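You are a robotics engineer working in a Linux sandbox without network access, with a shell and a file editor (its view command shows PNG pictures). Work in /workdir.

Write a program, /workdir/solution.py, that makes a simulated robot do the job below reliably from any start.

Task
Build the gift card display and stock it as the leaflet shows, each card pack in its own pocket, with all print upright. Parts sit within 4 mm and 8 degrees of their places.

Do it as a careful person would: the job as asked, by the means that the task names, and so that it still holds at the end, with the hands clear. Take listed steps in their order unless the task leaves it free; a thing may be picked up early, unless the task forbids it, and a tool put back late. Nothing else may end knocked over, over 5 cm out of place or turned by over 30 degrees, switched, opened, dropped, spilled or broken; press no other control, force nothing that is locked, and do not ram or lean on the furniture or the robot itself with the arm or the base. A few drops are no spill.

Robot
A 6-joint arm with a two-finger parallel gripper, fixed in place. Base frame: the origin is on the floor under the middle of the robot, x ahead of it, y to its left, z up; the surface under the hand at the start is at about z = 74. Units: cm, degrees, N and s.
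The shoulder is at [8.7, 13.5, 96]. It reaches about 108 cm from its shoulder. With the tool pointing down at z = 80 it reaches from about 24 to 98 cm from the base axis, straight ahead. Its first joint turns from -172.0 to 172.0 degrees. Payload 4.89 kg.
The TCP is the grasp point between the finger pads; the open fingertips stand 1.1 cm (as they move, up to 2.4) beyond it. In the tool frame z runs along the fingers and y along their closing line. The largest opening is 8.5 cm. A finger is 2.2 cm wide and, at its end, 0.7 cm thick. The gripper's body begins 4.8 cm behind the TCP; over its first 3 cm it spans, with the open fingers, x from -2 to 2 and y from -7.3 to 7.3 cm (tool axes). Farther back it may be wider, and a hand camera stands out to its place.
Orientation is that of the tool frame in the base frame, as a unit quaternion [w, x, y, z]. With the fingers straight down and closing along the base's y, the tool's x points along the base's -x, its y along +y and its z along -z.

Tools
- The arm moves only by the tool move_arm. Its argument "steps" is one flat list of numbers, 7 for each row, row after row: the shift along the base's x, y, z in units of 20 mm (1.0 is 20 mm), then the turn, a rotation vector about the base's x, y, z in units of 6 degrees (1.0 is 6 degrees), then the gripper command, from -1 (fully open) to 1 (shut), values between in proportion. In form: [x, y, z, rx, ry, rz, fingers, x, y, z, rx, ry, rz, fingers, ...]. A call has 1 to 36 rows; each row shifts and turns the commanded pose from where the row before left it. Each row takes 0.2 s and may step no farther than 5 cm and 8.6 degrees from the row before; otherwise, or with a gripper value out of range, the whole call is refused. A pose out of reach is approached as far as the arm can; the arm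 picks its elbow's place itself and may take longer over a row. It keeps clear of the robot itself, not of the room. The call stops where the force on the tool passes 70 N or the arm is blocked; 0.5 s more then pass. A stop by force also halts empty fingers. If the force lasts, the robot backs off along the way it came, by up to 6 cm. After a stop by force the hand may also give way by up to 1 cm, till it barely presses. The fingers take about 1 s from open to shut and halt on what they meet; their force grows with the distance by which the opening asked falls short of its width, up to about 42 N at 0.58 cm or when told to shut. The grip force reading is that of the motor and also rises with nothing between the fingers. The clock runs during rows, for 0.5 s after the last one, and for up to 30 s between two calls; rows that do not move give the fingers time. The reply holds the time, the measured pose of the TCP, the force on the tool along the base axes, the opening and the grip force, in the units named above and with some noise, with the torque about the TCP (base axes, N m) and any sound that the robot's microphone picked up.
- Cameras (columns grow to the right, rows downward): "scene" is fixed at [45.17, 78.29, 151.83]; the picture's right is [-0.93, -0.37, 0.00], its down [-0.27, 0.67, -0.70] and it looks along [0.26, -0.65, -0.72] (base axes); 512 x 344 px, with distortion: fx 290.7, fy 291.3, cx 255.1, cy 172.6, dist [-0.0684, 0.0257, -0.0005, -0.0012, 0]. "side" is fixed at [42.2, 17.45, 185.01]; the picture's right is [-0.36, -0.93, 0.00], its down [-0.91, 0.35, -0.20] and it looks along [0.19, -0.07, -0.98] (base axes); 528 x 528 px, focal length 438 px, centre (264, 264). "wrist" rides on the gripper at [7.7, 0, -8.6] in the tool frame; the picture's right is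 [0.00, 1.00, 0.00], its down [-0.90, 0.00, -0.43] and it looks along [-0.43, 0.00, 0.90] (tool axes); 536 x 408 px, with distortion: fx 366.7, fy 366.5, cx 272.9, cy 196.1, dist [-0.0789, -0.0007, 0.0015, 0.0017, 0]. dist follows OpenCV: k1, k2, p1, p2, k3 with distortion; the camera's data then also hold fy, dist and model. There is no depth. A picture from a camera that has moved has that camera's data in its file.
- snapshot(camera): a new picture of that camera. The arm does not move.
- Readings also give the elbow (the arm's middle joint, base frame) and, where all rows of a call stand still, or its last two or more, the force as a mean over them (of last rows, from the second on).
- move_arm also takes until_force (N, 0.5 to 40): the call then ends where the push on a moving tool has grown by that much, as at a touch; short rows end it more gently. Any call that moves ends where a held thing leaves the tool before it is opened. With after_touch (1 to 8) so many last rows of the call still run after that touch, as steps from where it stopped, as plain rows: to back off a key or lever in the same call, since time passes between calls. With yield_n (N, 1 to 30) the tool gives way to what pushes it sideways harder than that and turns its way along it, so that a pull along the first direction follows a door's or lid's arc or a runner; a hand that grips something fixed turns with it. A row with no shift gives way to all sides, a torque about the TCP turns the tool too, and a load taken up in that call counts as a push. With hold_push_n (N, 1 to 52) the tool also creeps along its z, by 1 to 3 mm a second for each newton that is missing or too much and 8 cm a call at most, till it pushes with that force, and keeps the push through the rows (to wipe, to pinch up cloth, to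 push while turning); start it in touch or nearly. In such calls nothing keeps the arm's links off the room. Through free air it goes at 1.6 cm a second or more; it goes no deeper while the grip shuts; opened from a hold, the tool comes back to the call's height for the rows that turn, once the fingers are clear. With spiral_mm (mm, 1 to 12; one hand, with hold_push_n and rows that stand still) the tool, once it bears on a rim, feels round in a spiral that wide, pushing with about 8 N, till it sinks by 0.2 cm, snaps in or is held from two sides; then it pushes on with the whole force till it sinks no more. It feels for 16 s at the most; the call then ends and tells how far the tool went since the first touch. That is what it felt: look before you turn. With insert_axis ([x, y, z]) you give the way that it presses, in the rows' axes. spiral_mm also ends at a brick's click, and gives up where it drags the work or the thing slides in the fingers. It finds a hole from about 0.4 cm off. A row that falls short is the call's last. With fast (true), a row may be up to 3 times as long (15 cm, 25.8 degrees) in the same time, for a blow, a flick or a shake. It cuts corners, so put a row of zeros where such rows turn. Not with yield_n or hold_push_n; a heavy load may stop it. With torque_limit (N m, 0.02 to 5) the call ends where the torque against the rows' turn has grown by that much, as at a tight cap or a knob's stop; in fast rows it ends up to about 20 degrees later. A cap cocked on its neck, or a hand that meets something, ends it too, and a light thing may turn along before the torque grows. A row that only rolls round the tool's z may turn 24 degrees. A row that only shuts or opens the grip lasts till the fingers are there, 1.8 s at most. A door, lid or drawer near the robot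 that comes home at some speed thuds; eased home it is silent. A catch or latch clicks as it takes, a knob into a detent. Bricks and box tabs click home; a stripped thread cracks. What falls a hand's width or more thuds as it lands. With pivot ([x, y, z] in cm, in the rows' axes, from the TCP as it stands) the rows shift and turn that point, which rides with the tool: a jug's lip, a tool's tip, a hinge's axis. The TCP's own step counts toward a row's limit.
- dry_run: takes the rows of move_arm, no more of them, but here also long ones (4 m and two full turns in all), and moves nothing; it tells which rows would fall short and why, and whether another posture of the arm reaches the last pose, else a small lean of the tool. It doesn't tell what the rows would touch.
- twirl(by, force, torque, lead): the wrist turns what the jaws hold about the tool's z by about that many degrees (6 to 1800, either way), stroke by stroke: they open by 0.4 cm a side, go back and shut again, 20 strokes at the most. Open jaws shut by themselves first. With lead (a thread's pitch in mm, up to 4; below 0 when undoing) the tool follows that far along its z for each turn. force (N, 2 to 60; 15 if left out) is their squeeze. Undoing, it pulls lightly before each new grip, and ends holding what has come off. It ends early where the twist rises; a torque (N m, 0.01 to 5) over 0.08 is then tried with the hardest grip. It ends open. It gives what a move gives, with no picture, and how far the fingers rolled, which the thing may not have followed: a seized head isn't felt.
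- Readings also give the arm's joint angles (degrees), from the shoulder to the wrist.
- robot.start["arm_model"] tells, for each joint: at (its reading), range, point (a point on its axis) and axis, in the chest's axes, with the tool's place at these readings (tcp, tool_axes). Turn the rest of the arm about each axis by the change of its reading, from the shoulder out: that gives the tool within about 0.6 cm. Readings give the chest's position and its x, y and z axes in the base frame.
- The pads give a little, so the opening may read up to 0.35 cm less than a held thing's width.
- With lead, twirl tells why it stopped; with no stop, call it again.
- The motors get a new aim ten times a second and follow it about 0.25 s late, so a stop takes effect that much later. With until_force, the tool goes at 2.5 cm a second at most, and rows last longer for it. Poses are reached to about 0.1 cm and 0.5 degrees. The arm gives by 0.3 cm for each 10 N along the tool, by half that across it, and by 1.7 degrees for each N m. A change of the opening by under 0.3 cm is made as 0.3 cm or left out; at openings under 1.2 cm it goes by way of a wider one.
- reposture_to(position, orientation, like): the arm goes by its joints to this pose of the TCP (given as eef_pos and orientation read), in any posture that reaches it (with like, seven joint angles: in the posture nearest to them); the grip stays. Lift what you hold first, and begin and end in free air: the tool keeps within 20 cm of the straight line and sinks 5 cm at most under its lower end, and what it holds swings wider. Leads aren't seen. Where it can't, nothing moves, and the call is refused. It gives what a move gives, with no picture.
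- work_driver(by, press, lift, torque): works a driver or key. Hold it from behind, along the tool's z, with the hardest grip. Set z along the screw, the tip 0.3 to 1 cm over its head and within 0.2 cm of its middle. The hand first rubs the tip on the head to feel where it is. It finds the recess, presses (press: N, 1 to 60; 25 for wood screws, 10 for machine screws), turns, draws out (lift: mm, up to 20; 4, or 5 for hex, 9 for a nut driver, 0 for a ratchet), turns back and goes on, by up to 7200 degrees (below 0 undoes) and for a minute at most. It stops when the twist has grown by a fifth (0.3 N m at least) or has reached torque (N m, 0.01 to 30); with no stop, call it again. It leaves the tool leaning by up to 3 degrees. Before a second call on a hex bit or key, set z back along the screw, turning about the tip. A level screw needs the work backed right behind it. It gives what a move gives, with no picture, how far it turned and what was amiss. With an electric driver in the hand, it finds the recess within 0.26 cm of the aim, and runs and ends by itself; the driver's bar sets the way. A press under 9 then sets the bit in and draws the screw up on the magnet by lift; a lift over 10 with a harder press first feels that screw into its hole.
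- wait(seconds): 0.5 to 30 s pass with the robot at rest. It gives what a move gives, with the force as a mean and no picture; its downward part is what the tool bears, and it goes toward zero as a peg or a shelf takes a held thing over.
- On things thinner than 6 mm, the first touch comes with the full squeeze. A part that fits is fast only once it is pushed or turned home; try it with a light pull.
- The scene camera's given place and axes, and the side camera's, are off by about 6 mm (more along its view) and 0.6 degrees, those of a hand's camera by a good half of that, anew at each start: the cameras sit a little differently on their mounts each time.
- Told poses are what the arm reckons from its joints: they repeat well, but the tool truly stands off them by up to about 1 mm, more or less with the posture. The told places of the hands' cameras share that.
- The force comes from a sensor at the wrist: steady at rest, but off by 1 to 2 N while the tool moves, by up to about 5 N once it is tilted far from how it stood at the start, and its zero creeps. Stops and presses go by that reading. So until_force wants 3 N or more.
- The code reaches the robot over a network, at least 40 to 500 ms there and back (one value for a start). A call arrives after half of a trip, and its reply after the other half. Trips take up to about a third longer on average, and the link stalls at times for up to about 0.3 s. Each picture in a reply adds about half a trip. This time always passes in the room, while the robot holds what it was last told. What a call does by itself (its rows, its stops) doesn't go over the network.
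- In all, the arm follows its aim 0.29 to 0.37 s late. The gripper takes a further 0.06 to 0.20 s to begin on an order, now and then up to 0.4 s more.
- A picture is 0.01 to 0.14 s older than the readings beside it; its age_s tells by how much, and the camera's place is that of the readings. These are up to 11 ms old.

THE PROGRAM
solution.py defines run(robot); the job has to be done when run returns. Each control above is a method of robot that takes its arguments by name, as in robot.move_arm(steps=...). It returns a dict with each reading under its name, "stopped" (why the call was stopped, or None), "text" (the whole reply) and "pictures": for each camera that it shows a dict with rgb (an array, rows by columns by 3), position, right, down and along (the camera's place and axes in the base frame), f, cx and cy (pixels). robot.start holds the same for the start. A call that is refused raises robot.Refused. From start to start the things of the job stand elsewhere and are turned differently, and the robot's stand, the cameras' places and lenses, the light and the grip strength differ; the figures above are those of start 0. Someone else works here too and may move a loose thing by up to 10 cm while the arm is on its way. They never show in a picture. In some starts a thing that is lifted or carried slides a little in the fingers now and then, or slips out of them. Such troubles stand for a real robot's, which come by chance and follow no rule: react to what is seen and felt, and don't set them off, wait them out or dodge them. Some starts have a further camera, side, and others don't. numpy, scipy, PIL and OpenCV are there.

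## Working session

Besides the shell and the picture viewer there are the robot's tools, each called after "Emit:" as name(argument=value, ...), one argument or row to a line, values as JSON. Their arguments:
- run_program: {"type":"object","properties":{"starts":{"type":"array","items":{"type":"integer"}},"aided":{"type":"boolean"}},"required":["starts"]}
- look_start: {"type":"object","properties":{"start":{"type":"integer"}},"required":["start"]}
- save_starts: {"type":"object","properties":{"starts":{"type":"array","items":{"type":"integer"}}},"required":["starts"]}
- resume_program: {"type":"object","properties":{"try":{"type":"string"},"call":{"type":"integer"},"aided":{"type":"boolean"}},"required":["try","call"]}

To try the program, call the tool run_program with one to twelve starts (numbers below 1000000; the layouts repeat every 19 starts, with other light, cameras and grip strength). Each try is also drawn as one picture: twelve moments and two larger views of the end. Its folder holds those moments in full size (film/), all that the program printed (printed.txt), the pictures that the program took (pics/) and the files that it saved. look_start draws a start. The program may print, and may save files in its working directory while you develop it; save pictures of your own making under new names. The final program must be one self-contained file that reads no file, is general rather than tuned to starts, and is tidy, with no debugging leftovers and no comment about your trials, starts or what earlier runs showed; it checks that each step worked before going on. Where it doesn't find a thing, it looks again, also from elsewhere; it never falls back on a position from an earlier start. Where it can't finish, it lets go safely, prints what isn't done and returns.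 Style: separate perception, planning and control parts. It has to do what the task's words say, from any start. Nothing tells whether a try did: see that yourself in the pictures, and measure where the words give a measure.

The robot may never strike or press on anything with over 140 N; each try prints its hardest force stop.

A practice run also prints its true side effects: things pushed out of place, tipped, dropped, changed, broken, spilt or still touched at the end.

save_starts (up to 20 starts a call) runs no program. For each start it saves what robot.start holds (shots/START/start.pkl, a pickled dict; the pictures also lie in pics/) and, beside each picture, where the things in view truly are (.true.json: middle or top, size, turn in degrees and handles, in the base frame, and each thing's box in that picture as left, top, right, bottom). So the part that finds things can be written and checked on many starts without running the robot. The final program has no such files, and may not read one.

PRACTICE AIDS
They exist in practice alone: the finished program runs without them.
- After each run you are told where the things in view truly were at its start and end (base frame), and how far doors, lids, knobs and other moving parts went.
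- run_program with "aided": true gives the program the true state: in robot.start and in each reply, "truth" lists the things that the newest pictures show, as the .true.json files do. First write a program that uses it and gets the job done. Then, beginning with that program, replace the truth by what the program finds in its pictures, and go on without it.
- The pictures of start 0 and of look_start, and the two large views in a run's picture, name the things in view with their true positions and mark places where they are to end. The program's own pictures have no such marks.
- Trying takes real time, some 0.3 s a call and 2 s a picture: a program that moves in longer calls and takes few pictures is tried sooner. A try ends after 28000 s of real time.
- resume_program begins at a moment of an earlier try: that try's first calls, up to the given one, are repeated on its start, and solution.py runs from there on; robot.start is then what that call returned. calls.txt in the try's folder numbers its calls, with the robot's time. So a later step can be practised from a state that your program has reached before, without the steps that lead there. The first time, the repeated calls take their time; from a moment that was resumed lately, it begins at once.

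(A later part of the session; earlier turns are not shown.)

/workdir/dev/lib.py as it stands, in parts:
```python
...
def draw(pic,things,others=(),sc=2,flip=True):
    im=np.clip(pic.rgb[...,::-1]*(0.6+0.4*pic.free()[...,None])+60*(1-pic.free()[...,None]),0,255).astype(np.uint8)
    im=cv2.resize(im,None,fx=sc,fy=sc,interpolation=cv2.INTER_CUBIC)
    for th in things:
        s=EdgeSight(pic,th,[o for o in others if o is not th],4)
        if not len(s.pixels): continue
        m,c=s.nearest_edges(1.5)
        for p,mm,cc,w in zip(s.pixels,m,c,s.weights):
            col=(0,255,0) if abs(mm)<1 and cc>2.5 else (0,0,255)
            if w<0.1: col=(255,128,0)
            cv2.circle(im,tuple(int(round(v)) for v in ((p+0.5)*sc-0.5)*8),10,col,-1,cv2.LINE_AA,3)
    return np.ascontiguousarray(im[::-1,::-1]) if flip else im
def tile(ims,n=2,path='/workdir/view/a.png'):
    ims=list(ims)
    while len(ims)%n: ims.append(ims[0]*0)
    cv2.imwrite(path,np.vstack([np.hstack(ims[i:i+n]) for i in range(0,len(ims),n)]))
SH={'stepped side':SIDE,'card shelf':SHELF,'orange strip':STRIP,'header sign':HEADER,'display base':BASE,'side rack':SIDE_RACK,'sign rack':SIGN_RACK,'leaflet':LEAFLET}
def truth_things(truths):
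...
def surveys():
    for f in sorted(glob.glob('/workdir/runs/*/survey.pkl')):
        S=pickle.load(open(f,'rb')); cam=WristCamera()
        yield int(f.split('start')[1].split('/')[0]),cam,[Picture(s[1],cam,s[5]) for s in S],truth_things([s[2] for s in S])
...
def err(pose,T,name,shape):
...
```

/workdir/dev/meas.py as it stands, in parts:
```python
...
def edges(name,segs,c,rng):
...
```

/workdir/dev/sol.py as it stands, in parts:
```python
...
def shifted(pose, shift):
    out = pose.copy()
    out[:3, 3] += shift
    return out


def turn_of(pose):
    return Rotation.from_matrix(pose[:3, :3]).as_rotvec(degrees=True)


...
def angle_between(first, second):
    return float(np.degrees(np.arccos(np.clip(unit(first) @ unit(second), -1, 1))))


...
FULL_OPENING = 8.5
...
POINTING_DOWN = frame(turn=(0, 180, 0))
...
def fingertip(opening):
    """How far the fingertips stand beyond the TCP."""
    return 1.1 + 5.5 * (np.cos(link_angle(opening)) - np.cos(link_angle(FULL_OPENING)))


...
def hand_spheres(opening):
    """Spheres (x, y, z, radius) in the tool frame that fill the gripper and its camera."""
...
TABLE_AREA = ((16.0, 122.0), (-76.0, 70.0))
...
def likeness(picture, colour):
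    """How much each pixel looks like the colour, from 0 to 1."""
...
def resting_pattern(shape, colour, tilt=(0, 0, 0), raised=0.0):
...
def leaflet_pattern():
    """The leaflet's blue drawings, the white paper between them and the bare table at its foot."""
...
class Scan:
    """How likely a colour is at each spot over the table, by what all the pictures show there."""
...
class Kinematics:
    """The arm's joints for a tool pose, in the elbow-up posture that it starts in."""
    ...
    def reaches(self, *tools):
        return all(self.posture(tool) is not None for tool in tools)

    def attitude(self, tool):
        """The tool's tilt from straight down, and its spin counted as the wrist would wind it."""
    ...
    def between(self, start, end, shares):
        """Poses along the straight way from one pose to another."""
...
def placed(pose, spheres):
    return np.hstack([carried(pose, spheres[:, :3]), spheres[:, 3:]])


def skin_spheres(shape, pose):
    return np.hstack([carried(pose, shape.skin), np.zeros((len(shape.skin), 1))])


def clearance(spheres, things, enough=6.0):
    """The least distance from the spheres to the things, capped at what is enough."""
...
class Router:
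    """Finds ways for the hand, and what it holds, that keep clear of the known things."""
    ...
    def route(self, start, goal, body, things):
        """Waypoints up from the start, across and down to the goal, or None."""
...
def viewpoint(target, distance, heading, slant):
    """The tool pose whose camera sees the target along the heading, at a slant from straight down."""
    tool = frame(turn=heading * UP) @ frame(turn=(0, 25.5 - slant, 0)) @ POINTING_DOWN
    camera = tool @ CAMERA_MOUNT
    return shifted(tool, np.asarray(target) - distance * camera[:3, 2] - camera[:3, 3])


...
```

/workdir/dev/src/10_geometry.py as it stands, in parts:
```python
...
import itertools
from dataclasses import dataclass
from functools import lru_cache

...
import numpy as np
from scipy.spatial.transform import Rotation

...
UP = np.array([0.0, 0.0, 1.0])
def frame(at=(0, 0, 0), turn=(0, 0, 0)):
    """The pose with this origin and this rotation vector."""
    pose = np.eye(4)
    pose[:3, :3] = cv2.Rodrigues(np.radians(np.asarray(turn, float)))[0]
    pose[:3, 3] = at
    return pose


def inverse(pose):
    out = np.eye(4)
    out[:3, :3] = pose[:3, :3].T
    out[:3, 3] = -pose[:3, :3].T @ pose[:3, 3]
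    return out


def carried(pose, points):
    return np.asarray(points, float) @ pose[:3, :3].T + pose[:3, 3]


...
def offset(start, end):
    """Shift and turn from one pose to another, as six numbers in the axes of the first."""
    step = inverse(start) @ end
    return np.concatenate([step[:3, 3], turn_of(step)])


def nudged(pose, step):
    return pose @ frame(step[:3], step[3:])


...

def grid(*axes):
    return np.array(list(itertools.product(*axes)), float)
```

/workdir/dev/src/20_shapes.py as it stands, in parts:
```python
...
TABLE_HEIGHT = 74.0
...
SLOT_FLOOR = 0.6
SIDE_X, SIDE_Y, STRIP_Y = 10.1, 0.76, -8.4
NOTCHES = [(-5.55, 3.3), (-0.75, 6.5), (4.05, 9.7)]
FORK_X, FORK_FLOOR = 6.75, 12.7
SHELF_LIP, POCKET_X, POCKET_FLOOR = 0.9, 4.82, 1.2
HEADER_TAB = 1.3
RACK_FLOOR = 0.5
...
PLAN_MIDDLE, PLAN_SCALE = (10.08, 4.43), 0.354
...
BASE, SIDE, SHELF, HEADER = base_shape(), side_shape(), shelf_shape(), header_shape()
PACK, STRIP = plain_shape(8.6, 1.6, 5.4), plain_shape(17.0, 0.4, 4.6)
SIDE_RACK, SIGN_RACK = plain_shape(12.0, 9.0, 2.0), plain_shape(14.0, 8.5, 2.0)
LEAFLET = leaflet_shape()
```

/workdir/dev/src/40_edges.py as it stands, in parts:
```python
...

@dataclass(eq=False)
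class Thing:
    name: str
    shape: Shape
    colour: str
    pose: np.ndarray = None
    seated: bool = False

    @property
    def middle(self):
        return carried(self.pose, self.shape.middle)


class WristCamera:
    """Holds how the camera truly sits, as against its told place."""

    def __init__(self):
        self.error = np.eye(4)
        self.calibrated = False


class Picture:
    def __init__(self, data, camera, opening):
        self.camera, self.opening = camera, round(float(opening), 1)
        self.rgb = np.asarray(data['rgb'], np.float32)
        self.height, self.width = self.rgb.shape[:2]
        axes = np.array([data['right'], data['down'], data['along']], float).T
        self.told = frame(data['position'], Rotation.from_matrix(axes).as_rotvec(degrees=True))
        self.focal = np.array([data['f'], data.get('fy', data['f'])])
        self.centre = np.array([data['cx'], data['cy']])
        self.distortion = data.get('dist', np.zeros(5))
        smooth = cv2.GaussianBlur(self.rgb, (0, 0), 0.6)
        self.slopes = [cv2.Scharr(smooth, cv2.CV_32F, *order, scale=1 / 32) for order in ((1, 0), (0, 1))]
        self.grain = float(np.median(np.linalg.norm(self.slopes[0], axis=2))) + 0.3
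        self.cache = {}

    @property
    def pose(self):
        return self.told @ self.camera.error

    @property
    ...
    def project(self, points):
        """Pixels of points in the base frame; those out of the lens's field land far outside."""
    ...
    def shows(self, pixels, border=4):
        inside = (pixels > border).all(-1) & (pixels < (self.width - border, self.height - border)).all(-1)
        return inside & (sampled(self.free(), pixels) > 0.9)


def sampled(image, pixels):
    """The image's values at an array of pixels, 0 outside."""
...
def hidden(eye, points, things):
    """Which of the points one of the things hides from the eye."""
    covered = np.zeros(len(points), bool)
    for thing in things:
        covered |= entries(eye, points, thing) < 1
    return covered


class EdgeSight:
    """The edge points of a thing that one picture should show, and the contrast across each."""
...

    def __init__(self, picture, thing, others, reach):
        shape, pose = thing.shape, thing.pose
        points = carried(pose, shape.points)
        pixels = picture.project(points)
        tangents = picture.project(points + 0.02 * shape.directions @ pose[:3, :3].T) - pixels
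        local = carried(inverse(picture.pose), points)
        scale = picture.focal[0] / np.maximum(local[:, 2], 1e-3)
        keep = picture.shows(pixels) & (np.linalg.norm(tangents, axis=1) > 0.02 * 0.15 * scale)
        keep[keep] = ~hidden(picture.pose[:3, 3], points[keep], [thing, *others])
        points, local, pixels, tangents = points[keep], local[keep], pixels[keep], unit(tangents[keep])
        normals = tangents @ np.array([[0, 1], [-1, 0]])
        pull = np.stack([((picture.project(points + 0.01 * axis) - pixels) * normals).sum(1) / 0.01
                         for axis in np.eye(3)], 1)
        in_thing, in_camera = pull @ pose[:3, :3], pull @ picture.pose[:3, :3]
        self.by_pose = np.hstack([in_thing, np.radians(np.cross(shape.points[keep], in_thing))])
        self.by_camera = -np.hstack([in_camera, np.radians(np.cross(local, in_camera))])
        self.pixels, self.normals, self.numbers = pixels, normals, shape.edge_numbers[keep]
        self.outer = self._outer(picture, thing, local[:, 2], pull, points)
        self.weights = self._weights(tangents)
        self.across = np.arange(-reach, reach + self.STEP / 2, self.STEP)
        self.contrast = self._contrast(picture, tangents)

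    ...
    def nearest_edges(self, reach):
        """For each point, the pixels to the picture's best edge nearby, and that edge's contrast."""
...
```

```bash
cd /workdir/dev && python3 - <<'E'
p='src/10_geometry.py'; s=open(p).read()
s=s.replace("from dataclasses import dataclass\n","from dataclasses import dataclass, field, replace\n")
s=s.replace("from scipy.spatial","from scipy.optimize import linear_sum_assignment\nfrom scipy.spatial")
s=s.replace('''def grid(*axes):''','''def heading_of(direction):
    return float(np.degrees(np.arctan2(direction[1], direction[0])))


def grid(*axes):''')
s=s.replace('''def inverse(pose):''','''HALF_TURN = frame(turn=180 * UP)


def inverse(pose):''')
open(p,'w').write(s)

p='src/40_edges.py'; s=open(p).read()
s=s.replace("    seated: bool = False\n","")
s=s.replace('''        return carried(self.pose, self.shape.middle)
''','''        return carried(self.pose, self.shape.middle)

    @property
    def level(self):
        """An upright frame in the thing's middle, turned as its length lies."""
        return frame(self.middle, heading_of(self.pose[:3, 0]) * UP)
''')
s=s.replace("def __init__(self, picture, thing, others, reach):","def __init__(self, picture, thing, others, reach, anchor):")
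s=s.replace('''        in_thing, in_camera = pull @ pose[:3, :3], pull @ picture.pose[:3, :3]
        self.by_pose = np.hstack([in_thing, np.radians(np.cross(shape.points[keep], in_thing))])
''','''        in_anchor, in_camera = pull @ anchor[:3, :3], pull @ picture.pose[:3, :3]
        self.by_pose = np.hstack([in_anchor, np.radians(np.cross(carried(inverse(anchor), points), in_anchor))])
''')
s=s[:s.index('@dataclass\nclass Fit')]+'''@dataclass
class Fit:
    """How the things must move to match the pictures, the share and the weight of the edges that then agree."""
    motion: np.ndarray
    support: float
    evidence: float
    expected: float


def search_edges(sights, spread):
    """The step within the spread that lays the most points on edges."""
    contrast = np.vstack([sight.contrast for sight in sights]).astype(np.float32)
    weights = np.concatenate([sight.weights for sight in sights])
    used = np.flatnonzero(weights > 0.1)
    used = used[::max(1, len(used) // 300)]
    if len(used) < 6:
        return np.zeros(6)
    strength = contrast[used] / (contrast[used] + 4)
    moves = (np.vstack([sight.by_pose for sight in sights])[used] / EdgeSight.STEP).astype(np.float32)
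    weights, width = weights[used] / weights[used].sum(), strength.shape[1]
    random = np.random.default_rng(0)
    trials = random.uniform(-1, 1, (3000, 6)) * random.uniform(0.3, 1, (3000, 1)) * spread
    trials[0] = 0
    for blur, kept, scatter in ((2.0, 30, 0.12), (1.2, 12, 0.05), (0.7, 5, 0.02), (0.4, 1, 0)):
        soft = cv2.GaussianBlur(cv2.dilate(strength, np.ones((1, 2 * round(blur) + 1))), (0, 1), 2 * blur)
        columns = np.clip(np.rint(trials.astype(np.float32) @ moves.T).astype(int) + width // 2, 0, width - 1)
        scores = soft[np.arange(len(used)), columns] @ weights - 0.015 * ((trials / spread) ** 2).sum(1)
        best = trials[np.argsort(-scores)[:kept]]
        around = np.repeat(best, 1200 // kept, 0)
        trials = np.vstack([best, around + scatter * spread * random.normal(size=around.shape)])
    return best[0]


def edge_equations(sights, reach):
    """Pixel misses of all edge points, how far each is to be trusted, and the weights that agree and in all."""
    misses, contrast = (np.concatenate(parts) for parts in zip(*(s.nearest_edges(reach) for s in sights)))
    weights = np.concatenate([sight.weights for sight in sights])
    trust = weights * contrast ** 2 / (contrast ** 2 + 16) / (1 + (2.5 * misses / reach) ** 2) ** 2 / 0.5 ** 2
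    return misses, trust, weights @ ((np.abs(misses) < 1.0) & (contrast > 2.5)), weights.sum()


def fit_edges(pictures, things, anchor, spread, others=()):
    """Fits things that move as one; their poses are good to the spread, a shift and a turn in the anchor's axes."""
    spread, total = np.asarray(spread, float), np.zeros(6)

    def sights(reach):
        moved = nudged(anchor, total)
        trials = [replace(thing, pose=moved @ inverse(anchor) @ thing.pose) for thing in things]
        return [EdgeSight(picture, trial, [*others, *(other for other in trials if other is not trial)], reach, moved)
                for picture in pictures for trial in trials]

    glimpses = sights(1)
    counts = np.reshape([len(sight.pixels) for sight in glimpses], (len(pictures), -1)).sum(1)
    pictures = [picture for picture, count in zip(pictures, counts) if count > 5]
    if not pictures:
        return Fit(np.eye(4), 0, 0, 0)
    moves = np.vstack([sight.by_pose for sight in glimpses]) * spread
    reach = int(np.clip(np.percentile(np.linalg.norm(moves, axis=1), 90), 3, 70)) + 3
    for share in (1, 0.3) if reach > 16 else (1,):
        total += search_edges(sights(int(share * reach)), share * spread)
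    for reach in (3.0, 2.0, 1.5, 1.5):
        current = sights(4)
        misses, trust, agreeing, expected = edge_equations(current, reach)
        slopes = np.vstack([sight.by_pose for sight in current])
        knowledge = slopes.T @ (slopes * trust[:, None]) + np.diag(4 / spread ** 2)
        total += np.linalg.solve(knowledge, slopes.T @ (trust * misses) - 4 * total / spread ** 2)
    return Fit(nudged(anchor, total) @ inverse(anchor), agreeing / (expected + 2), agreeing, expected)


def calibrate(camera, pictures, base):
    """Finds how the camera sits and where the base stands from views all round it."""
    choices = []
    for pose in (base.pose, base.pose @ HALF_TURN):
        fits = [fit_edges([picture], [replace(base, pose=pose)], pose, (1.5, 1.5, 1.2, 1, 1, 4)) for picture in pictures]
        views = [(picture, fit.motion @ pose) for picture, fit in zip(pictures, fits) if fit.support > 0.45]
        choices.append((sum(fit.evidence for fit in fits), pose, views))
    _, base.pose, views = max(choices, key=lambda choice: choice[0])
    if len(views) < 4:
        return False
    spread, total = np.array([0.5] * 6 + [1.0, 1.0, 0.3, 0.03, 0.03, 3.0]), np.zeros(12)
    for reach in (None, 3.0, 2.0, 1.5, 1.5):
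        if reach is None:
            sights = [EdgeSight(picture, replace(base, pose=pose), [], 1, pose) for picture, pose in views]
            misses = np.concatenate([sight.by_pose @ offset(base.pose, pose) for sight, (_, pose) in zip(sights, views)])
            trust = np.concatenate([sight.weights for sight in sights])
        else:
            sights = [EdgeSight(picture, base, [], 4, base.pose) for picture, _ in views]
            misses, trust, agreeing, expected = edge_equations(sights, reach)
        slopes = np.vstack([np.hstack([sight.by_camera, sight.by_pose]) for sight in sights])
        knowledge = slopes.T @ (slopes * trust[:, None]) + np.diag(1 / spread ** 2)
        step = np.linalg.solve(knowledge, slopes.T @ (trust * misses) - total / spread ** 2)
        total += step
        camera.error, base.pose = nudged(camera.error, step[:6]), nudged(base.pose, step[6:])
    camera.calibrated = agreeing > 0.5 * expected
    return camera.calibrated


'''
open(p,'w').write(s)
p='lib.py'; s=open(p).read()
s=s.replace("[o for o in others if o is not th],4)","[o for o in others if o is not th],4,th.pose)")
open(p,'w').write(s)
E
cat > src/55_scene.py <<'E'
# ======================================================================================
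# Perception: what stands where
# ======================================================================================

PACK_COLOURS = ('red', 'orange', 'green', 'blue', 'purple', 'pink')
RACKS = {SIDE: (SIDE_RACK, 2.5), HEADER: (SIGN_RACK, 2.1), STRIP: (SIGN_RACK, 2.1)}


class Scene:
    """The things on the table; a thing's pose is None while it isn't known."""

    SURE = 0.5

    def __init__(self):
        self.camera = WristCamera()
        self.base, self.leaflet = Thing('base', BASE, 'blue'), Thing('leaflet', LEAFLET, 'white')
        self.parts = [Thing('header', HEADER, 'blue'), Thing('strip', STRIP, 'coral')]
        self.parts += [Thing('side', SIDE, 'yellow') for _ in range(2)]
        self.parts += [Thing('shelf', SHELF, 'white') for _ in range(3)]
        self.parts += [Thing(f'{colour} pack', PACK, colour) for colour in PACK_COLOURS]
        self.racks = []

    def known(self, *but):
        return [thing for thing in [self.base, self.leaflet, *self.racks, *self.parts]
                if thing.pose is not None and thing not in but]

    def missing(self):
        return [thing for thing in [self.leaflet, *self.parts] if thing.pose is None]

    def sketch(self, pictures):
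        """Places the base and the leaflet by colour alone, as the camera isn't calibrated yet."""
        for thing, pattern in ((self.base, resting_pattern(BASE, 'blue')), (self.leaflet, leaflet_pattern())):
            guesses = Scan(pictures, self.known(thing)).guesses(pattern, 1)
            thing.pose = guesses[0][1] if guesses and guesses[0][0] > 0.55 else None

    def guesses(self, thing, scan):
        """Poses that the thing may have."""
        if thing.shape is LEAFLET:
            return [pose for _, pose in scan.guesses(leaflet_pattern(), 2)]
        raised = RACK_FLOOR if thing.shape in RACKS else 0.0
        scored = scan.guesses(resting_pattern(thing.shape, thing.colour, raised=raised), 4)
        poses = [pose for score, pose in scored if score > max(0.25, 0.75 * scored[0][0])]
        if thing.shape is SIDE:
            poses += [other.pose @ frame((0, way * 2 * RACKS[SIDE][1], 0)) for other in self.known(thing)
                      if other.shape is SIDE for way in (-1, 1)]
        return poses

    def find(self, thing, pictures, area=TABLE_AREA):
        """Searches the pictures for the thing, and notes its pose if its edges bear it out."""
        others, best = self.known(thing), (self.SURE, None)
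        solid = [other for other in others if other not in self.racks]
        for pose in self.guesses(thing, Scan(pictures, others, area)):
            trial = replace(thing, pose=pose)
            lean = 2.0 if thing.shape in RACKS or thing.shape is LEAFLET else 0.1
            fit = fit_edges(pictures, [trial], trial.level, (1.4, 1.4, 0.1, lean, 0.1, 8), others)
            if fit.support > best[0] and clearance(skin_spheres(thing.shape, fit.motion @ pose), solid) > -0.3:
                best = fit.support, fit.motion @ pose
        thing.pose = best[1]
        return thing.pose is not None

    def refit(self, thing, pictures, spread):
        """Improves a known thing's pose; tells whether the pictures show it about there."""
        fit = fit_edges(pictures, [thing], thing.level, spread, self.known(thing))
        if fit.support > self.SURE:
            thing.pose = fit.motion @ thing.pose
        return fit.support > self.SURE

    def note_racks(self):
        """The racks stand under the pairs of parts that they hold."""
        for shape in (SIDE_RACK, SIGN_RACK):
            pair = [part for part in self.parts if part.shape in RACKS and RACKS[part.shape][0] is shape]
            feet = np.mean([part.pose[:2, 3] for part in pair], axis=0)
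            pose = frame((*feet, TABLE_HEIGHT), heading_of(pair[0].pose[:3, 0]) * UP)
            self.racks.append(Thing('rack', shape, 'white', pose))

    def read_plan(self, pictures):
        """The pack colour of each pocket in the leaflet's plan, by (row, side); None if unclear."""
        pockets = list(itertools.product(range(len(NOTCHES)), (-1, 1)))
        votes = np.zeros((len(pockets), len(PACK_COLOURS)))
        for number, (row, side) in enumerate(pockets):
            drawn = grid(side * POCKET_X + np.linspace(-3, 3, 9), [SIDE_Y + NOTCHES[row][0]]) * PLAN_SCALE + PLAN_MIDDLE
            points = carried(self.leaflet.pose, np.insert(drawn, 1, -0.2, axis=1))
            seen = 1.0
            for picture in pictures:
                pixels = picture.project(points)
                pixels = pixels[picture.shows(pixels) & ~hidden(picture.pose[:3, 3], points, self.known())]
                votes[number] += [sampled(likeness(picture, colour), pixels).sum() for colour in PACK_COLOURS]
                seen += len(pixels)
            votes[number] /= seen
        rows, columns = linear_sum_assignment(-votes)
        if np.sort(votes[rows, columns])[1] < 0.3:
            return None
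        return {pockets[row]: PACK_COLOURS[column] for row, column in zip(rows, columns)}

    def hold_in(self, picture, part):
        """Refits a part that may have slid between the fingers; tells whether it is seen there."""
        pads = picture.tool @ frame((0, 0, fingertip(picture.opening) - 1))
        fit = fit_edges([picture], [part], pads, (0.6, 0.2, 0.8, 1.2, 6, 1.2), self.known(part))
        if fit.support > self.SURE:
            part.pose = fit.motion @ part.pose
        return fit.support > self.SURE

    def register(self, picture, display, reach=0.4):
        """Shifts the display as a whole to where this picture shows it; tells whether it does."""
        fit = fit_edges([picture], display, self.base.level, (reach, reach, 0.1, 0.1, 0.1, 2 * reach), self.known(*display))
        if fit.support > self.SURE:
            for thing in display:
                thing.pose = fit.motion @ thing.pose
        return fit.support > self.SURE


E
cat > t5.py <<'E'
from lib import *
import time
NM={'side':'stepped side','shelf':'card shelf','strip':'orange strip','header':'header sign','base':'display base','leaflet':'leaflet'}
for n,cam,P,T in surveys():
    if len(sys.argv)>1 and str(n) not in sys.argv[1:]: continue
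    t0=time.time(); line=f'{n}: '; sc=Scene(); sc.camera=cam
    sc.sketch(P[:9]); line+=str(calibrate(cam,P[9:],sc.base))+f' {offset(np.eye(4),cam.error).round(2)} base {offset([t for t in T if t.shape is BASE][0].pose,sc.base.pose)[[0,1,2,5]].round(2)}'
    for th in [sc.leaflet]+sc.parts:
        if not sc.find(th,P): line+=f'[{th.name} NONE]'; continue
        e=err(th.pose,T,NM.get(th.name,th.colour+' card pack'),th.shape)
        if e is not None and (np.abs(e[:2]).max()>.45 or abs(e[5])>1.5): line+=f'[{th.name} {e[[0,1,5]].round(1)}]'
    pl=sc.read_plan(P)
    print(line,pl and ''.join(c[:2] for c in pl.values()),round(time.time()-t0,1),flush=True)
E
export OMP_NUM_THREADS=1 OPENBLAS_NUM_THREADS=1; (python3 t5.py 20 21 22 23 24 25 26 27 > /tmp/o1 & sleep 1; python3 t5.py 28 29 30 31 32 33 34 35 > /tmp/o2; wait); cat /tmp/o1 /tmp/o2
```

```text
20: True [ 0.17 -0.06  0.24 -0.19  0.56  0.03] base [ 0.07 -0.01  0.06  0.15] grrepupiorbl 22.5
21: True [ 0.23 -0.32  0.49  0.18  0.05  0.03] base [ 0.   -0.1  -0.04 -0.07] grrepupiorbl 20.7
22: True [ 0.15  0.05  0.15 -0.16  0.11  0.3 ] base [-0.01  0.05  0.06 -0.4 ] grrepupiorbl 20.0
23: True [ 0.04 -0.4  -0.27 -0.38  0.42  0.05] base [-0.04  0.06  0.04  0.08][strip [-0.1  0.5 -0.2]] grrepupiorbl 19.3
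24: True [ 0.04 -0.02  0.15 -0.18  0.07 -0.21] base [-0.01 -0.17  0.03  0.27] grrepupiorbl 20.9
25: True [-0.13  0.06 -0.59  0.03  0.24  0.04] base [ 0.14  0.06  0.01 -0.12][strip [ 0.2  0.6 -0.3]] grrepupiorbl 20.9
26: True [ 0.24 -0.08 -0.27  0.01 -0.15 -0.05] base [ 0.03 -0.04  0.09 -0.01] grrepupiorbl 22.8
27: True [-0.56  0.1   0.5  -0.35  0.5  -1.04] base [ 0.01 -0.09  0.05  0.38][orange pack [ 0.2 -0.   1.7]] grrepupiorbl 21.6
28: True [-0.11  0.09  0.24 -0.15 -0.01 -0.08] base [-0.09  0.01  0.03  0.14] grrepupiorbl 20.7
29: True [ 0.08 -0.06 -0.38 -0.18  0.23  0.12] base [-0.02 -0.07  0.04  0.09] grrepupiorbl 20.8
30: True [ 0.23 -0.04  0.04  0.06 -0.09  0.07] base [ 0.12  0.06  0.12 -0.13] grrepupiorbl 21.7
31: True [ 0.2  -0.02  0.28 -0.23  0.02 -0.33] base [0.02 0.03 0.17 0.28] grrepupiorbl 19.5
32: True [-0.02 -0.02 -0.19 -0.36  0.22 -0.06] base [0.05 0.01 0.07 0.27] grrepupiorbl 20.5
33: True [-0.1  -0.01  0.87 -0.13 -0.09 -0.43] base [ 0.05 -0.04  0.07  0.48][red pack [ 0.2  0.  -1.6]] grrepupiorbl 21.2
34: True [ 0.11  0.2   0.08 -0.09  0.11 -0.54] base [0.04 0.06 0.11 0.11] grrepupiorbl 23.9
35: True [-0.25  0.18  0.26  0.18  0.24 -0.35] base [0.05 0.01 0.09 0.23][purple pack [ 0.1  0.1 -1.7]] grrepupiorbl 23.1
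```

```bash
cd /workdir/dev && cat > src/70_planner.py <<'E'
# ======================================================================================
# Planning: seats, grasps and transfers
# ======================================================================================

@dataclass(eq=False)
class Seat:
    """A place in the display: its pose in the base's frame, and the seats whose parts carry it."""
    name: str
    shape: Shape
    local: np.ndarray
    supports: list = field(default_factory=list)
    colour: str = None
    part: Thing = None

    def takes(self, part):
        return part.shape is self.shape and self.colour in (None, part.colour)

    @property
    def turns(self):
        """The ways round in which a part may sit here."""
        return [np.eye(4), HALF_TURN] if self.shape in (SHELF, PACK) else [np.eye(4)]

    def pose(self, base):
        """Where the seat is, going by how its supports truly stand."""
        nominal, drifts = base.pose @ self.local, []
        for support in self.supports:
            back = inverse(base.pose @ support.local)
            touch = np.clip(carried(back, nominal[:3, 3]), support.shape.low, support.shape.high)
            drifts.append(carried(support.part.pose, touch) - carried(inverse(back), touch))
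        return shifted(nominal, np.mean(drifts, axis=0) * (1, 1, 0)) if drifts else nominal


def assembly_order(plan):
    """The seats in the leaflet's order."""
    names = {-1: 'left', 1: 'right'}
    sides = [Seat(f'{names[way]} side', SIDE, frame((way * SIDE_X, SIDE_Y, SLOT_FLOOR), 90 * UP)) for way in names]
    shelves = [Seat(f'shelf {row + 1}', SHELF, frame((0, SIDE_Y + x, SLOT_FLOOR + floor - SHELF_LIP)), sides)
               for row, (x, floor) in enumerate(NOTCHES)]
    packs = [Seat(f'{plan[row, way]} pack', PACK, shelves[row].local @ frame((way * POCKET_X, 0, POCKET_FLOOR)),
                  [shelves[row]], plan[row, way]) for row in (2, 1, 0) for way in names]
    header = Seat('header', HEADER, frame((0, SIDE_Y + FORK_X, SLOT_FLOOR + FORK_FLOOR - HEADER_TAB)), sides)
    return [*sides, *shelves, *packs, header, Seat('strip', STRIP, frame((0, STRIP_Y, SLOT_FLOOR)))]


@dataclass(eq=False)
class Grasp:
    """The frame of the fingertips in a part's own frame, and the width that they close on."""
    tips: np.ndarray
    width: float
    cost: float

    def tool(self, pose, roll=0.0):
        """The tool's pose on a part at this pose; a roll leans it out of the plane of the pads."""
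        return pose @ self.tips @ frame((0, 0, -0.5), (roll, 0, 0)) @ frame((0, 0, 0.5 - fingertip(self.width)))


@lru_cache(maxsize=None)
def face_grasps(shape):
    """Grasps on the two broad faces. The camera is on the side of the near end; pitch leans the hand that way."""
    half, top = shape.size[0] / 2, shape.size[2]
    if shape is SIDE:
        spots = [(way, x, z, pitch, cost + (way > 0) * 0.5) for way in (-1, 1) for pitch in (0, 15, 30, 45, 60, -15, -30)
                 for x, z, cost in ((1.65, 7.9, 0), (6.4, 11.9, 1.5), (-3.15, 5.2, 2))]
    elif shape is SHELF:
        spots = [(way, x, 1.2, pitch, abs(x) / 4) for way in (-1, 1) for x in (0, -3, 3, -6, 6)
                 for pitch in (0, 15, 30, -15, -30)]
    elif shape is PACK:
        spots = [(way, 0, top - depth, pitch, 2 - depth) for way in (-1, 1) for depth in (2.0, 1.5)
                 for pitch in (0, 15, 30, 45, -15, -30)]
    else:
        depth = 3.0 if shape is HEADER else 1.2
        ends = ((6.5, 0), (6, 15), (5, 30), (4, 45), (3.5, 60), (3.2, 72), (7, -15), (7, -30))
        spots = [(way, way * (half - end), top - depth - max(pitch, 0) / 80, pitch, 0) for way in (-1, 1) for end, pitch in ends]
    return [Grasp(frame((x, 0, z), (0, way * pitch, 0)) @ frame(turn=(way > 0) * 180 * UP) @ POINTING_DOWN,
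                  shape.size[1], cost + abs(pitch) / 15) for way, x, z, pitch, cost in spots]


@dataclass
class Pick:
    """How to take a part: the fingers come in with this opening, from this far back along the tool."""
    grasp: Grasp
    roll: float
    opening: float
    back: float
    lift: float

    def poses(self, part):
        grip = self.grasp.tool(part.pose, self.roll)
        return grip @ frame((0, 0, -self.back)), grip, shifted(grip, self.lift * UP)


@dataclass
class Drop:
    """How to set a part down: from the hover height to the release height, both over its place."""
    turn: np.ndarray
    hover: float
    release: float
    opening: float
    back: float


class Planner:
    """Chooses grasps that are in reach and keep clear of things, where a part is taken and where it goes."""

    ROOM = 0.25

    def __init__(self, router):
        self.router = router

    def way_out(self, tool, opening, part, others):
        """How far the open hand backs off to be clear of the part, and its least room on that way."""
        hand = hand_spheres(round(opening, 1))
        back = next(back for back in np.arange(1.0, 20, 0.5)
                    if clearance(placed(tool @ frame((0, 0, -back)), hand_spheres(0.0)), [part]) > 0.8)
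        tools = [tool @ frame((0, 0, -step)) for step in np.linspace(0, back, 5)]
        if clearance(np.vstack([placed(step, hand) for step in tools]), [part]) < 0.1:
            return back, -1.0
        return back, self.router.room(tools, hand, others)

    def pick(self, part, grasp, roll, others):
        """The pick with the most room for the fingers, or None."""
        grip, options = grasp.tool(part.pose, roll), []
        lift = 2.4 if part.pose[2, 3] > TABLE_HEIGHT + 0.25 else 1.0
        if not self.router.kinematics.reaches(grip, shifted(grip, lift * UP)):
            return None
        for slack in (2.0, 1.4, 0.9):
            opening = min(FULL_OPENING, grasp.width + slack + abs(roll) / 25)
            back, room = self.way_out(grip, opening, part, others)
            options.append((min(room, slack / 2), Pick(grasp, roll, opening, back, lift)))
        room, pick = max(options, key=lambda option: option[0])
        return pick if room > self.ROOM else None

    @staticmethod
    def hover_height(shape, pose, others):
        """The height over its place from which a part comes between the things round it."""
        return next((height + 0.1 for height in np.arange(7, 0.9, -0.1)
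                     if clearance(skin_spheres(shape, shifted(pose, height * UP)), others) < 0.45), 1.0)

    def drop(self, part, hold, width, pose, turn, others):
        """The deepest release of a part, held at this pose in the tool, that the hand has room for; or None."""
        tool, opening = pose @ turn @ inverse(hold), max(1.3, width + 0.7)
        if not self.router.kinematics.reaches(tool):
            return None
        hover = self.hover_height(part.shape, pose, others)
        if not self.router.kinematics.reaches(shifted(tool, (hover + 3) * UP)):
            return None
        for release in np.arange(0, 1.55, 0.1):
            there = replace(part, pose=shifted(pose @ turn, release * UP))
            back, room = self.way_out(shifted(tool, release * UP), opening, there, others)
            if room > self.ROOM:
                return Drop(turn, hover, release, opening, back)
        return None

    def transfer(self, part, pose, turns, others):
        """The best way to take the part and put it at the pose, as (pick, drop); None if there is none."""
        rolls = (0, 2, -2, 4, -4, 6, -6) if part.pose[2, 3] > TABLE_HEIGHT + 0.25 else (0, 6, -6, 11, -11, 16, -16)
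        choices = [(grasp.cost + abs(roll) * 2 / rolls[1] + self.winding(grasp.tool(part.pose)), grasp, roll)
                   for grasp in face_grasps(part.shape) for roll in rolls]
        best = (np.inf, None)
        for cost, grasp, roll in sorted(choices, key=lambda choice: choice[0]):
            if cost >= best[0]:
                break
            pick = self.pick(part, grasp, roll, others)
            for turn in turns if pick else ():
                drop = self.drop(part, inverse(grasp.tool(np.eye(4))), grasp.width, pose, turn, others)
                extra = drop and drop.release + self.winding(grasp.tool(pose @ turn))
                if drop and cost + extra < best[0]:
                    best = cost + extra, (pick, drop)
        return best[1]

    def winding(self, tool):
        """A small cost for a wrist that is wound far round."""
        return abs(self.router.kinematics.attitude(tool)[3]) / 400


E
cat > src/80_control.py <<'E'
# ======================================================================================
# Control: the arm
# ======================================================================================

class Trouble(Exception):
    """A step didn't go as planned."""


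class Arm:
    """Moves the tool through poses, works the fingers and takes pictures."""

    MOST_ROWS = 36

    def __init__(self, robot, kinematics, camera):
        self.robot, self.kinematics, self.camera = robot, kinematics, camera
        self.reading = robot.start
        self.aim, self.asked = self.tool, FULL_OPENING

    @property
    def tool(self):
        w, x, y, z = self.reading['orientation']
        return frame(self.reading['eef_pos'], Rotation.from_quat([x, y, z, w]).as_rotvec(degrees=True))

    @property
    def opening(self):
        return float(self.reading['width'])

    def run(self, poses, **options):
        """Goes through the poses, a row for each; returns why it stopped, if it did."""
        fingers = float(np.clip(1 - 2 * self.asked / FULL_OPENING, -1, 1))
        for first in range(0, len(poses), self.MOST_ROWS):
            rows = []
            for pose in poses[first:first + self.MOST_ROWS]:
                shift, turn = pose[:3, 3] - self.aim[:3, 3], turn_of(pose @ inverse(self.aim))
                excess = max(1.0, np.linalg.norm(shift) / 4.9, np.linalg.norm(turn) / 8.5)
                rows += [*(shift / excess / 2), *(turn / excess / 6), fingers]
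                self.aim = frame(self.aim[:3, 3] + shift / excess, turn_of(frame(turn=turn / excess) @ self.aim))
            self.reading = self.robot.move_arm(steps=[float(value) for value in rows], **options)
            miss = offset(self.aim, self.tool)
            if self.reading['stopped'] or np.linalg.norm(miss[:3]) > 0.6 or np.linalg.norm(miss[3:]) > 3:
                self.aim = self.tool
                return self.reading['stopped'] or 'fell short'
        return None

    def eased(self, start, end, shift, turn):
        """Poses from start to end that speed up and slow down gently."""
        span = self.kinematics.span(start, end, shift, turn)
        if span < 0.005:
            return []
        count = int(np.ceil(span + 2)) if span > 0.5 else 2
        speeds = np.minimum(np.minimum(np.arange(count), np.arange(count)[::-1]) + 1, 3.0)
        return self.kinematics.between(start, end, np.cumsum(speeds) / speeds.sum())

    def follow(self, waypoints, shift=4.0, turn=8.0, **options):
        """Goes straight from waypoint to waypoint; returns why it stopped, if it did."""
        poses, start = [], self.aim
        for waypoint in waypoints:
            leg = self.eased(start, waypoint, shift, turn)
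            if poses and len(poses) + len(leg) >= self.MOST_ROWS:
                stopped, poses = self.run(poses, **options), []
                if stopped:
                    return stopped
            poses, start = poses + leg, waypoint
        return self.run(poses + [start], **options)

    def feel(self, goal, force, step=0.3):
        """Goes slowly to the goal, or till it touches; returns why it stopped, if it did."""
        count = int(self.kinematics.span(self.aim, goal, step, 2)) + 1
        return self.run(self.kinematics.between(self.aim, goal, np.arange(1, count + 1) / count), until_force=force)

    def grip(self, opening):
        self.asked = opening
        return self.run([self.aim] * 2)

    def picture(self):
        return Picture(self.robot.snapshot(camera='wrist')['pictures']['wrist'], self.camera, self.opening)


E
cat > src/90_job.py <<'E'
# ======================================================================================
# Control: the job
# ======================================================================================

SURVEY = [((44, -2), 60, -5, 10), ((48, 38), 60, 45, 12), ((78, 38), 54, 65, 22), ((86, 14), 56, 0, 32),
          ((86, -14), 56, -15, 32), ((64, 20), 52, -70, 22), ((76, -40), 54, -70, 22), ((46, -42), 60, -55, 12),
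          ((62, -28), 52, 70, 22)]
BASE_VIEWS = [(36, 100, 15), (36, 0, 15), (36, -100, 15), (34, 0, 50)]


class Job:
    def __init__(self, robot):
        self.scene, kinematics = Scene(), Kinematics(robot.start)
        self.arm, self.router = Arm(robot, kinematics, self.scene.camera), Router(kinematics)
        self.planner = Planner(self.router)
        self.seats, self.held, self.hold = [], None, None

    @property
    def display(self):
        return [self.scene.base] + [seat.part for seat in self.seats if seat.part]

    def body(self):
        hand = hand_spheres(round(self.arm.opening, 1))
        return np.vstack([hand, skin_spheres(self.held.shape, self.hold)]) if self.held else hand

    def travel(self, goal):
        """Takes the hand to the goal round all known things; False if there is no way."""
        waypoints = self.router.route(self.arm.aim, goal, self.body(), self.scene.known(self.held))
        if waypoints is None:
            return False
        stopped = self.arm.follow(waypoints, *((3.0, 7.0) if self.held else (4.0, 8.0)))
        if stopped:
            raise Trouble(f'stopped on the way: {stopped}')
        return True

    def picture(self):
        picture = self.arm.picture()
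        if self.held:
            self.held.pose = picture.tool @ self.hold
        return picture

    def look(self, target, views, count=1):
        """Pictures of the target from the first views (distance, heading, slant) that the hand can get to."""
        pictures = []
        for view in views:
            tool = viewpoint(target, *view)
            if self.router.room([tool], self.body(), self.scene.known(self.held)) > 1.5 and self.travel(tool):
                pictures.append(self.picture())
                if len(pictures) == count:
                    break
        return pictures

    def survey(self):
        return [picture for spot, *view in SURVEY for picture in self.look((*spot, TABLE_HEIGHT + 2), [view])]

    def take_stock(self):
        scene, pictures = self.scene, self.survey()
        scene.sketch(pictures)
        pictures += self.look(scene.base.middle + 1.3 * UP, BASE_VIEWS, len(BASE_VIEWS))
        if not calibrate(scene.camera, pictures, scene.base):
            raise Trouble('the base is not found')
        for thing in [scene.leaflet, *scene.parts]:
            scene.find(thing, pictures)
        scene.note_racks()
        self.seats = assembly_order(scene.read_plan(pictures))

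    def search(self, part, near):
        bearing = heading_of(near - self.router.kinematics.origin)
        views = [(distance, bearing + turn, slant) for distance, slant in ((42, 20), (46, 35)) for turn in (0, 70, -70)]
        area = [(middle - 22, middle + 22) for middle in near[:2]]
        part.pose = None
        if not self.scene.find(part, self.look((*near[:2], TABLE_HEIGHT + 2), views, 3), area):
            if not self.scene.find(part, self.survey()):
                raise Trouble(f'the {part.name} is not found')

    def take(self, part, seat):
        scene, arm = self.scene, self.arm
        plan = self.planner.transfer(part, seat.pose(scene.base), seat.turns, scene.known(part))
        if plan is None:
            raise Trouble(f'no grasp on the {part.name}')
        pick, drop = plan
        entry = pick.poses(part)[0]
        for back, rise in itertools.product((4, 7, 10, 14), (0, 3, 6)):
            stand = shifted(entry @ frame((0, 0, -back)), rise * UP)
            stand = self.router.raised(stand, self.body(), 0, 0)
            if stand is not None and self.router.room([stand], self.body(), scene.known()) > 1.5 and self.travel(stand):
                break
        else:
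            raise Trouble(f'no way to the {part.name}')
        lean = 2.0 if part.shape in RACKS else 0.1
        if not scene.refit(part, [self.picture()], (0.8, 0.8, 0.1, lean, 0.1, 3)):
            self.search(part, part.middle)
            raise Trouble(f'the {part.name} has moved')
        entry, grip, lifted = pick.poses(part)
        arm.grip(pick.opening)
        if not self.travel(entry):
            raise Trouble(f'no way to the {part.name}')
        if arm.feel(grip, 8, 0.5):
            arm.follow([entry], 1.0)
            raise Trouble(f'the fingers met something at the {part.name}')
        arm.grip(0.0)
        if not -0.4 < arm.opening - pick.grasp.width < 0.3:
            arm.grip(pick.opening)
            arm.follow([entry], 1.0)
            raise Trouble(f'the {part.name} is not in the grip')
        self.held, self.hold = part, inverse(pick.grasp.tool(np.eye(4))) if pick.roll else inverse(arm.tool) @ part.pose
        stopped = arm.follow([lifted], 0.6)
        if stopped:
            raise Trouble(f'the {part.name} did not come up: {stopped}')
        return drop

    def measure(self, seat):
        """Sees how the part lies in the hand and where the display stands from here."""
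        picture = self.picture()
        if not self.scene.hold_in(picture, self.held):
            raise Trouble(f'the {self.held.name} is not seen in the hand')
        self.hold = inverse(picture.tool) @ self.held.pose
        self.scene.register(picture, self.display)
        for support in seat.supports:
            if support.shape is SHELF:
                self.scene.refit(support.part, [picture], (0.25, 0.15, 0.05, 0.1, 0.1, 0.5))

    def put(self, seat, drop):
        arm, part = self.arm, self.held

        def tool_at(height):
            return shifted(seat.pose(self.scene.base) @ drop.turn, height * UP) @ inverse(self.hold)

        if not self.travel(tool_at(drop.hover + 0.8)):
            raise Trouble(f'no way to the seat of the {seat.name}')
        self.measure(seat)
        arm.follow([tool_at(drop.hover)], 0.5)
        self.measure(seat)
        miss = (seat.pose(self.scene.base)[:3, 3] - (arm.tool @ self.hold)[:3, 3]) * (1, 1, 0)
        foot = (arm.tool @ self.hold)[2, 3] - seat.pose(self.scene.base)[2, 3]
        start = shifted(arm.aim, arm.tool[:3, 3] - arm.aim[:3, 3] + miss)
        arm.run([start])
        arm.feel(shifted(start, (drop.release - 0.1 * (drop.release == 0) - foot) * UP), 12)
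        self.measure(seat)
        height = (arm.tool @ self.hold)[2, 3] - seat.pose(self.scene.base)[2, 3]
        if height > drop.release + 0.6:
            raise Trouble(f'the {seat.name} did not go in')
        arm.grip(drop.opening)
        self.held, seat.part, part.pose = None, part, seat.pose(self.scene.base)
        arm.follow([arm.aim @ frame((0, 0, -drop.back))], 1.0)
        clear = self.router.raised(arm.aim, hand_spheres(FULL_OPENING), max(t.middle[2] + t.shape.size[2] / 2 for t in self.display) + 1, 0)
        arm.follow([clear], 2.0)
        arm.grip(FULL_OPENING)

    def check(self, seat):
        scene = self.scene
        target = carried(scene.base.pose, (seat.local[0, 3] / 2, seat.local[1, 3] / 2, seat.local[2, 3] / 2 + 5))
        ahead = heading_of(scene.base.pose[:3, 1])
        pictures = self.look(target, [(distance, ahead, slant) for distance in (34, 40) for slant in (45, 35, 25)])
        scene.register(pictures[0], [thing for thing in self.display if thing is not seat.part])
        seat.part.pose = seat.pose(scene.base)
        scene.refit(seat.part, pictures, (0.4, 0.4, 0.6, 2, 2, 1))

    def work(self):
        self.take_stock()
        origin = self.router.kinematics.origin
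        for seat in self.seats:
            for _ in range(3):
                parts = [part for part in self.scene.parts if seat.takes(part) and part not in self.display]
                part = min(parts, key=lambda part: np.linalg.norm(part.middle - origin))
                try:
                    drop = self.take(part, seat)
                    break
                except Trouble as trouble:
                    print(trouble)
                    if self.held:
                        raise
                    self.arm.grip(FULL_OPENING)
            self.put(seat, drop)
            self.check(seat)


def run(robot):
    try:
        Job(robot).work()
    except Trouble as trouble:
        print(f'Not done: {trouble}')
E
cat > f_log.py <<'E'
import pickle,time,traceback
_L=[]; _T0=time.time(); _CALLS=[]; _LOGF=open('log.txt','w')
np.set_printoptions(precision=2,suppress=True,linewidth=200)
def _log(*a): print(*a,file=_LOGF,flush=True)
class _Rec:
    def __init__(s,r): s.r=r; s.start=r.start; s.Refused=r.Refused; s.n=0; s.truth=None; s.np=0
    def __getattr__(s,name):
        def call(**k):
            out=getattr(s.r,name)(**k); s.n+=1; _CALLS.append((name,k,out))
            if out.get('truth'): s.truth=out['truth']
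            if name=='snapshot': s.np+=1; _log(f'  #{s.n} snap {s.np-1}')
            else: _log(f"  #{s.n} {name} {len(k.get('steps',[]))//7}r {k.get('until_force','')} t={out['time']} p={out['eef_pos']} F={out['ft_force']} T={out['ft_torque']} w={out['width']} g={out['gripper_force']}",out['stopped'] or '',*[l for l in out['text'].split('\n') if 'sound' in l or 'heard' in l])
            return out
        return call
def _wrap(cls,name,after):
    f=getattr(cls,name)
    def g(self,*a,**k):
        t=time.time()
        try: r=f(self,*a,**k)
        except Trouble as e: _log(f'{name} TROUBLE {e}'); raise
        m=after(self,r,*a,**k)
        if m: _log(f'{name}: {m} ({time.time()-t:.1f}s)')
        return r
    setattr(cls,name,g)
_fe=fit_edges; _FITS=[]
def fit_edges(pictures,things,anchor,spread,others=()):
    f=_fe(pictures,things,anchor,spread,others)
    if _REC.n>26 and len(pictures)<4:
        _log(f'    fit {things[0].name}x{len(things)} {offset(anchor,f.motion@anchor)} sup {f.support:.2f} of {f.expected:.0f}')
        _FITS.append((_REC.n,[(t.name,t.pose.copy()) for t in things],[(t.name,t.pose.copy()) for t in others],f.motion,pictures[0].camera.error,anchor,spread,[p.opening for p in pictures]))
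    return f
_wrap(Planner,'transfer',lambda s,r,part,*a:f'{part.name} '+(f'tips {offset(POINTING_DOWN,r[0].grasp.tips)} roll {r[0].roll} open {r[0].opening:.1f} back {r[0].back} | hover {r[1].hover:.1f} rel {r[1].release:.1f} back {r[1].back}' if r else 'NONE'))
_wrap(Router,'route',lambda s,r,*a:'NONE' if r is None else None)
_wrap(Job,'take',lambda s,r,*a:f'hold {offset(POINTING_DOWN,s.hold)}')
_wrap(Job,'put',lambda s,r,*a:'ok')
_wrap(Job,'measure',lambda s,r,seat:f'part-seat {offset(seat.pose(s.scene.base),s.held.pose if s.held.pose[:3,0]@seat.pose(s.scene.base)[:3,0]>0 else s.held.pose@HALF_TURN)}')
_wrap(Job,'check',lambda s,r,seat:f'== {seat.name} {offset(s.scene.base.pose@seat.local,seat.part.pose)}')
_run=run
def run(robot):
    global _REC
    _REC=_Rec(robot)
    try: _run(_REC)
    except Exception: _log(traceback.format_exc()); print(traceback.format_exc()[-300:])
    finally:
        pickle.dump((robot.start,_CALLS,_FITS),open('rec.pkl','wb'))
E
cat > t7.py <<'E'
from lib import *
import time
d=pickle.load(open('/workdir/shots/0/start.pkl','rb'))
K=Kinematics(d); R=Router(K); PL=Planner(R)
plan={(0,-1):'green',(0,1):'red',(1,-1):'purple',(1,1):'pink',(2,-1):'orange',(2,1):'blue'}
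for n,cam,P,T in surveys():
    if len(sys.argv)>1 and str(n) not in sys.argv[1:]: continue
    for t in T: t.colour=t.name.split()[0]
    base=[t for t in T if t.shape is BASE][0]; seats=assembly_order(plan); done=[]; line=f'{n}: '; t0=time.time()
    for s in seats:
        part=min([t for t in T if s.takes(t) and t not in done],key=lambda p:np.linalg.norm(p.middle-K.origin))
        r=PL.transfer(part,s.pose(base),s.turns,[t for t in T if t is not part])
        if r is None: line+=f'[{s.name} NONE] '
        else:
            pitch=angle_between(r[0].grasp.tips[:3,2],-UP)
            line+=f'{s.name[:2]}'+(f' p{pitch:.0f}' if pitch>1 else '')+(f' r{r[0].roll}' if r[0].roll else '')+(f' rel{r[1].release:.1f}' if r[1].release else '')+', '
        part.pose=s.pose(base); s.part=part; done.append(part)
    print(line,round(time.time()-t0,1),flush=True)
E
python3 t7.py
```

```text
20: le, ri, sh, sh, sh, or, bl, pu rel1.1, pi rel1.1, gr rel0.6, re rel1.1, he, [strip NONE]  7.5
21: le, ri r-6, sh, sh, sh, or, bl, pu rel1.1, pi rel1.1, gr rel0.6, re rel1.1, he p45, [strip NONE]  4.5
22: le, ri, sh, sh, sh, or, bl, pu p15 rel1.1, pi rel0.6, gr rel1.1, re p15 rel1.1, he, [strip NONE]  9.8
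23: le p15, ri p45, sh, sh, sh, or, bl, pu rel1.1, pi rel1.1, gr rel1.1, re rel0.6, he, [strip NONE]  7.0
24: le, ri, sh, sh, sh, or, bl, pu rel0.6, pi rel1.1, gr rel1.1, re rel1.1, he, [strip NONE]  8.6
25: le, ri, sh, sh, sh, or, bl, pu rel1.1, pi rel1.1, gr p15 r11 rel1.1, re rel0.6, he, [strip NONE]  9.1
26: le, ri, sh, sh, sh, or, bl, pu rel1.1, pi rel1.1, gr rel1.1, re p15 rel1.1, he, [strip NONE]  8.8
27: le, ri, sh, sh, sh, or, bl, pu rel0.6, pi rel0.6, gr rel0.6, [red pack NONE] he, [strip NONE]  8.0
28: le, ri, sh, sh, sh, or, bl, pu rel1.1, pi rel1.1, gr p15 rel1.1, re rel0.6, he, [strip NONE]  7.0
29: le, ri, sh, sh, sh, or, bl, pu rel1.1, pi rel0.6, gr rel1.1, re rel1.1, he, [strip NONE]  7.5
30: le, ri, sh, sh, sh, or p15, bl, pu rel1.1, pi rel1.1, gr rel1.1, re rel1.1, he, [strip NONE]  8.5
31: le, ri p30, sh, sh, sh, or, bl, pu rel1.1, pi rel1.1, gr rel0.6, re rel0.6, he p15, [strip NONE]  5.0
32: le, ri, sh, sh, sh, or p15, bl, pu rel1.1, pi rel1.1, gr rel1.1, re rel1.1, he p15, [strip NONE]  5.8
33: le, ri, sh, sh, sh, or, bl, pu rel1.1, pi rel1.1, gr rel0.6, re rel0.6, he, [strip NONE]  6.6
34: le, ri, sh, sh, sh, or, bl, pu rel1.1, pi rel0.6, gr rel1.1, re rel0.6, he, [strip NONE]  6.2
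35: le, ri, sh, sh, sh, or, bl, pu rel1.1, pi rel1.1, gr rel1.1, re rel0.6, he p15, [strip NONE]  4.6
```

```bash
cd /workdir/dev && cat > t8.py <<'E'
from lib import *
d=pickle.load(open('/workdir/shots/0/start.pkl','rb'))
K=Kinematics(d); R=Router(K); PL=Planner(R)
plan={(0,-1):'green',(0,1):'red',(1,-1):'purple',(1,1):'pink',(2,-1):'orange',(2,1):'blue'}
base=Thing('base',BASE,'',frame((67,0,74),(0,0,-90))); seats=assembly_order(plan); T=[base]
for s in seats[:-1]: s.part=Thing(s.name,s.shape,'',base.pose@s.local); T.append(s.part)
g=face_grasps(STRIP)[0]
for rel in (0,0.5,1,1.3,1.5,1.8):
    tool=g.tool(shifted(base.pose@seats[-1].local,rel*UP))
    print(rel,[(t.name,round(c,2)) for t in T for c in [clearance(placed(tool,hand_spheres(1.3)),[t])] if c<1],PL.way_out(tool,1.3,Thing('',STRIP,'',shifted(base.pose@seats[-1].local,rel*UP)),T))
for n,cam,P,T in surveys():
    if n==27:
        for t in T:
            if t.shape is LEAFLET or 'red' in t.name: print(t.name,offset(np.eye(4),t.pose))
        tile([draw(P[i],[],[],1.5) for i in (4,6)])
E
python3 t8.py
```

```text
0 [('shelf 1', np.float64(0.29)), ('green pack', np.float64(-1.04)), ('red pack', np.float64(0.7))] (np.float64(2.0), np.float64(-1.0400000000000036))
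0.5 [('shelf 1', np.float64(0.29)), ('green pack', np.float64(-0.8)), ('red pack', np.float64(0.7))] (np.float64(2.0), np.float64(-0.8049297070212905))
1 [('shelf 1', np.float64(0.29)), ('green pack', np.float64(-0.36)), ('red pack', np.float64(0.73))] (np.float64(2.0), np.float64(-0.356930367280709))
1.3 [('shelf 1', np.float64(0.36)), ('green pack', np.float64(-0.1)), ('red pack', np.float64(0.8))] (np.float64(2.0), np.float64(-0.10400793858211066))
1.5 [('shelf 1', np.float64(0.47)), ('green pack', np.float64(0.09)), ('red pack', np.float64(0.88))] (np.float64(2.0), np.float64(0.08541424565364486))
1.8 [('shelf 1', np.float64(0.67)), ('green pack', np.float64(0.38))] (np.float64(2.0), np.float64(0.37732213138901016))
red card pack [ 87.7 -33.9  74.    0.    0.   -8. ]
leaflet [ 80.563  -9.7    74.45  -23.955  22.733 -84.839]
```

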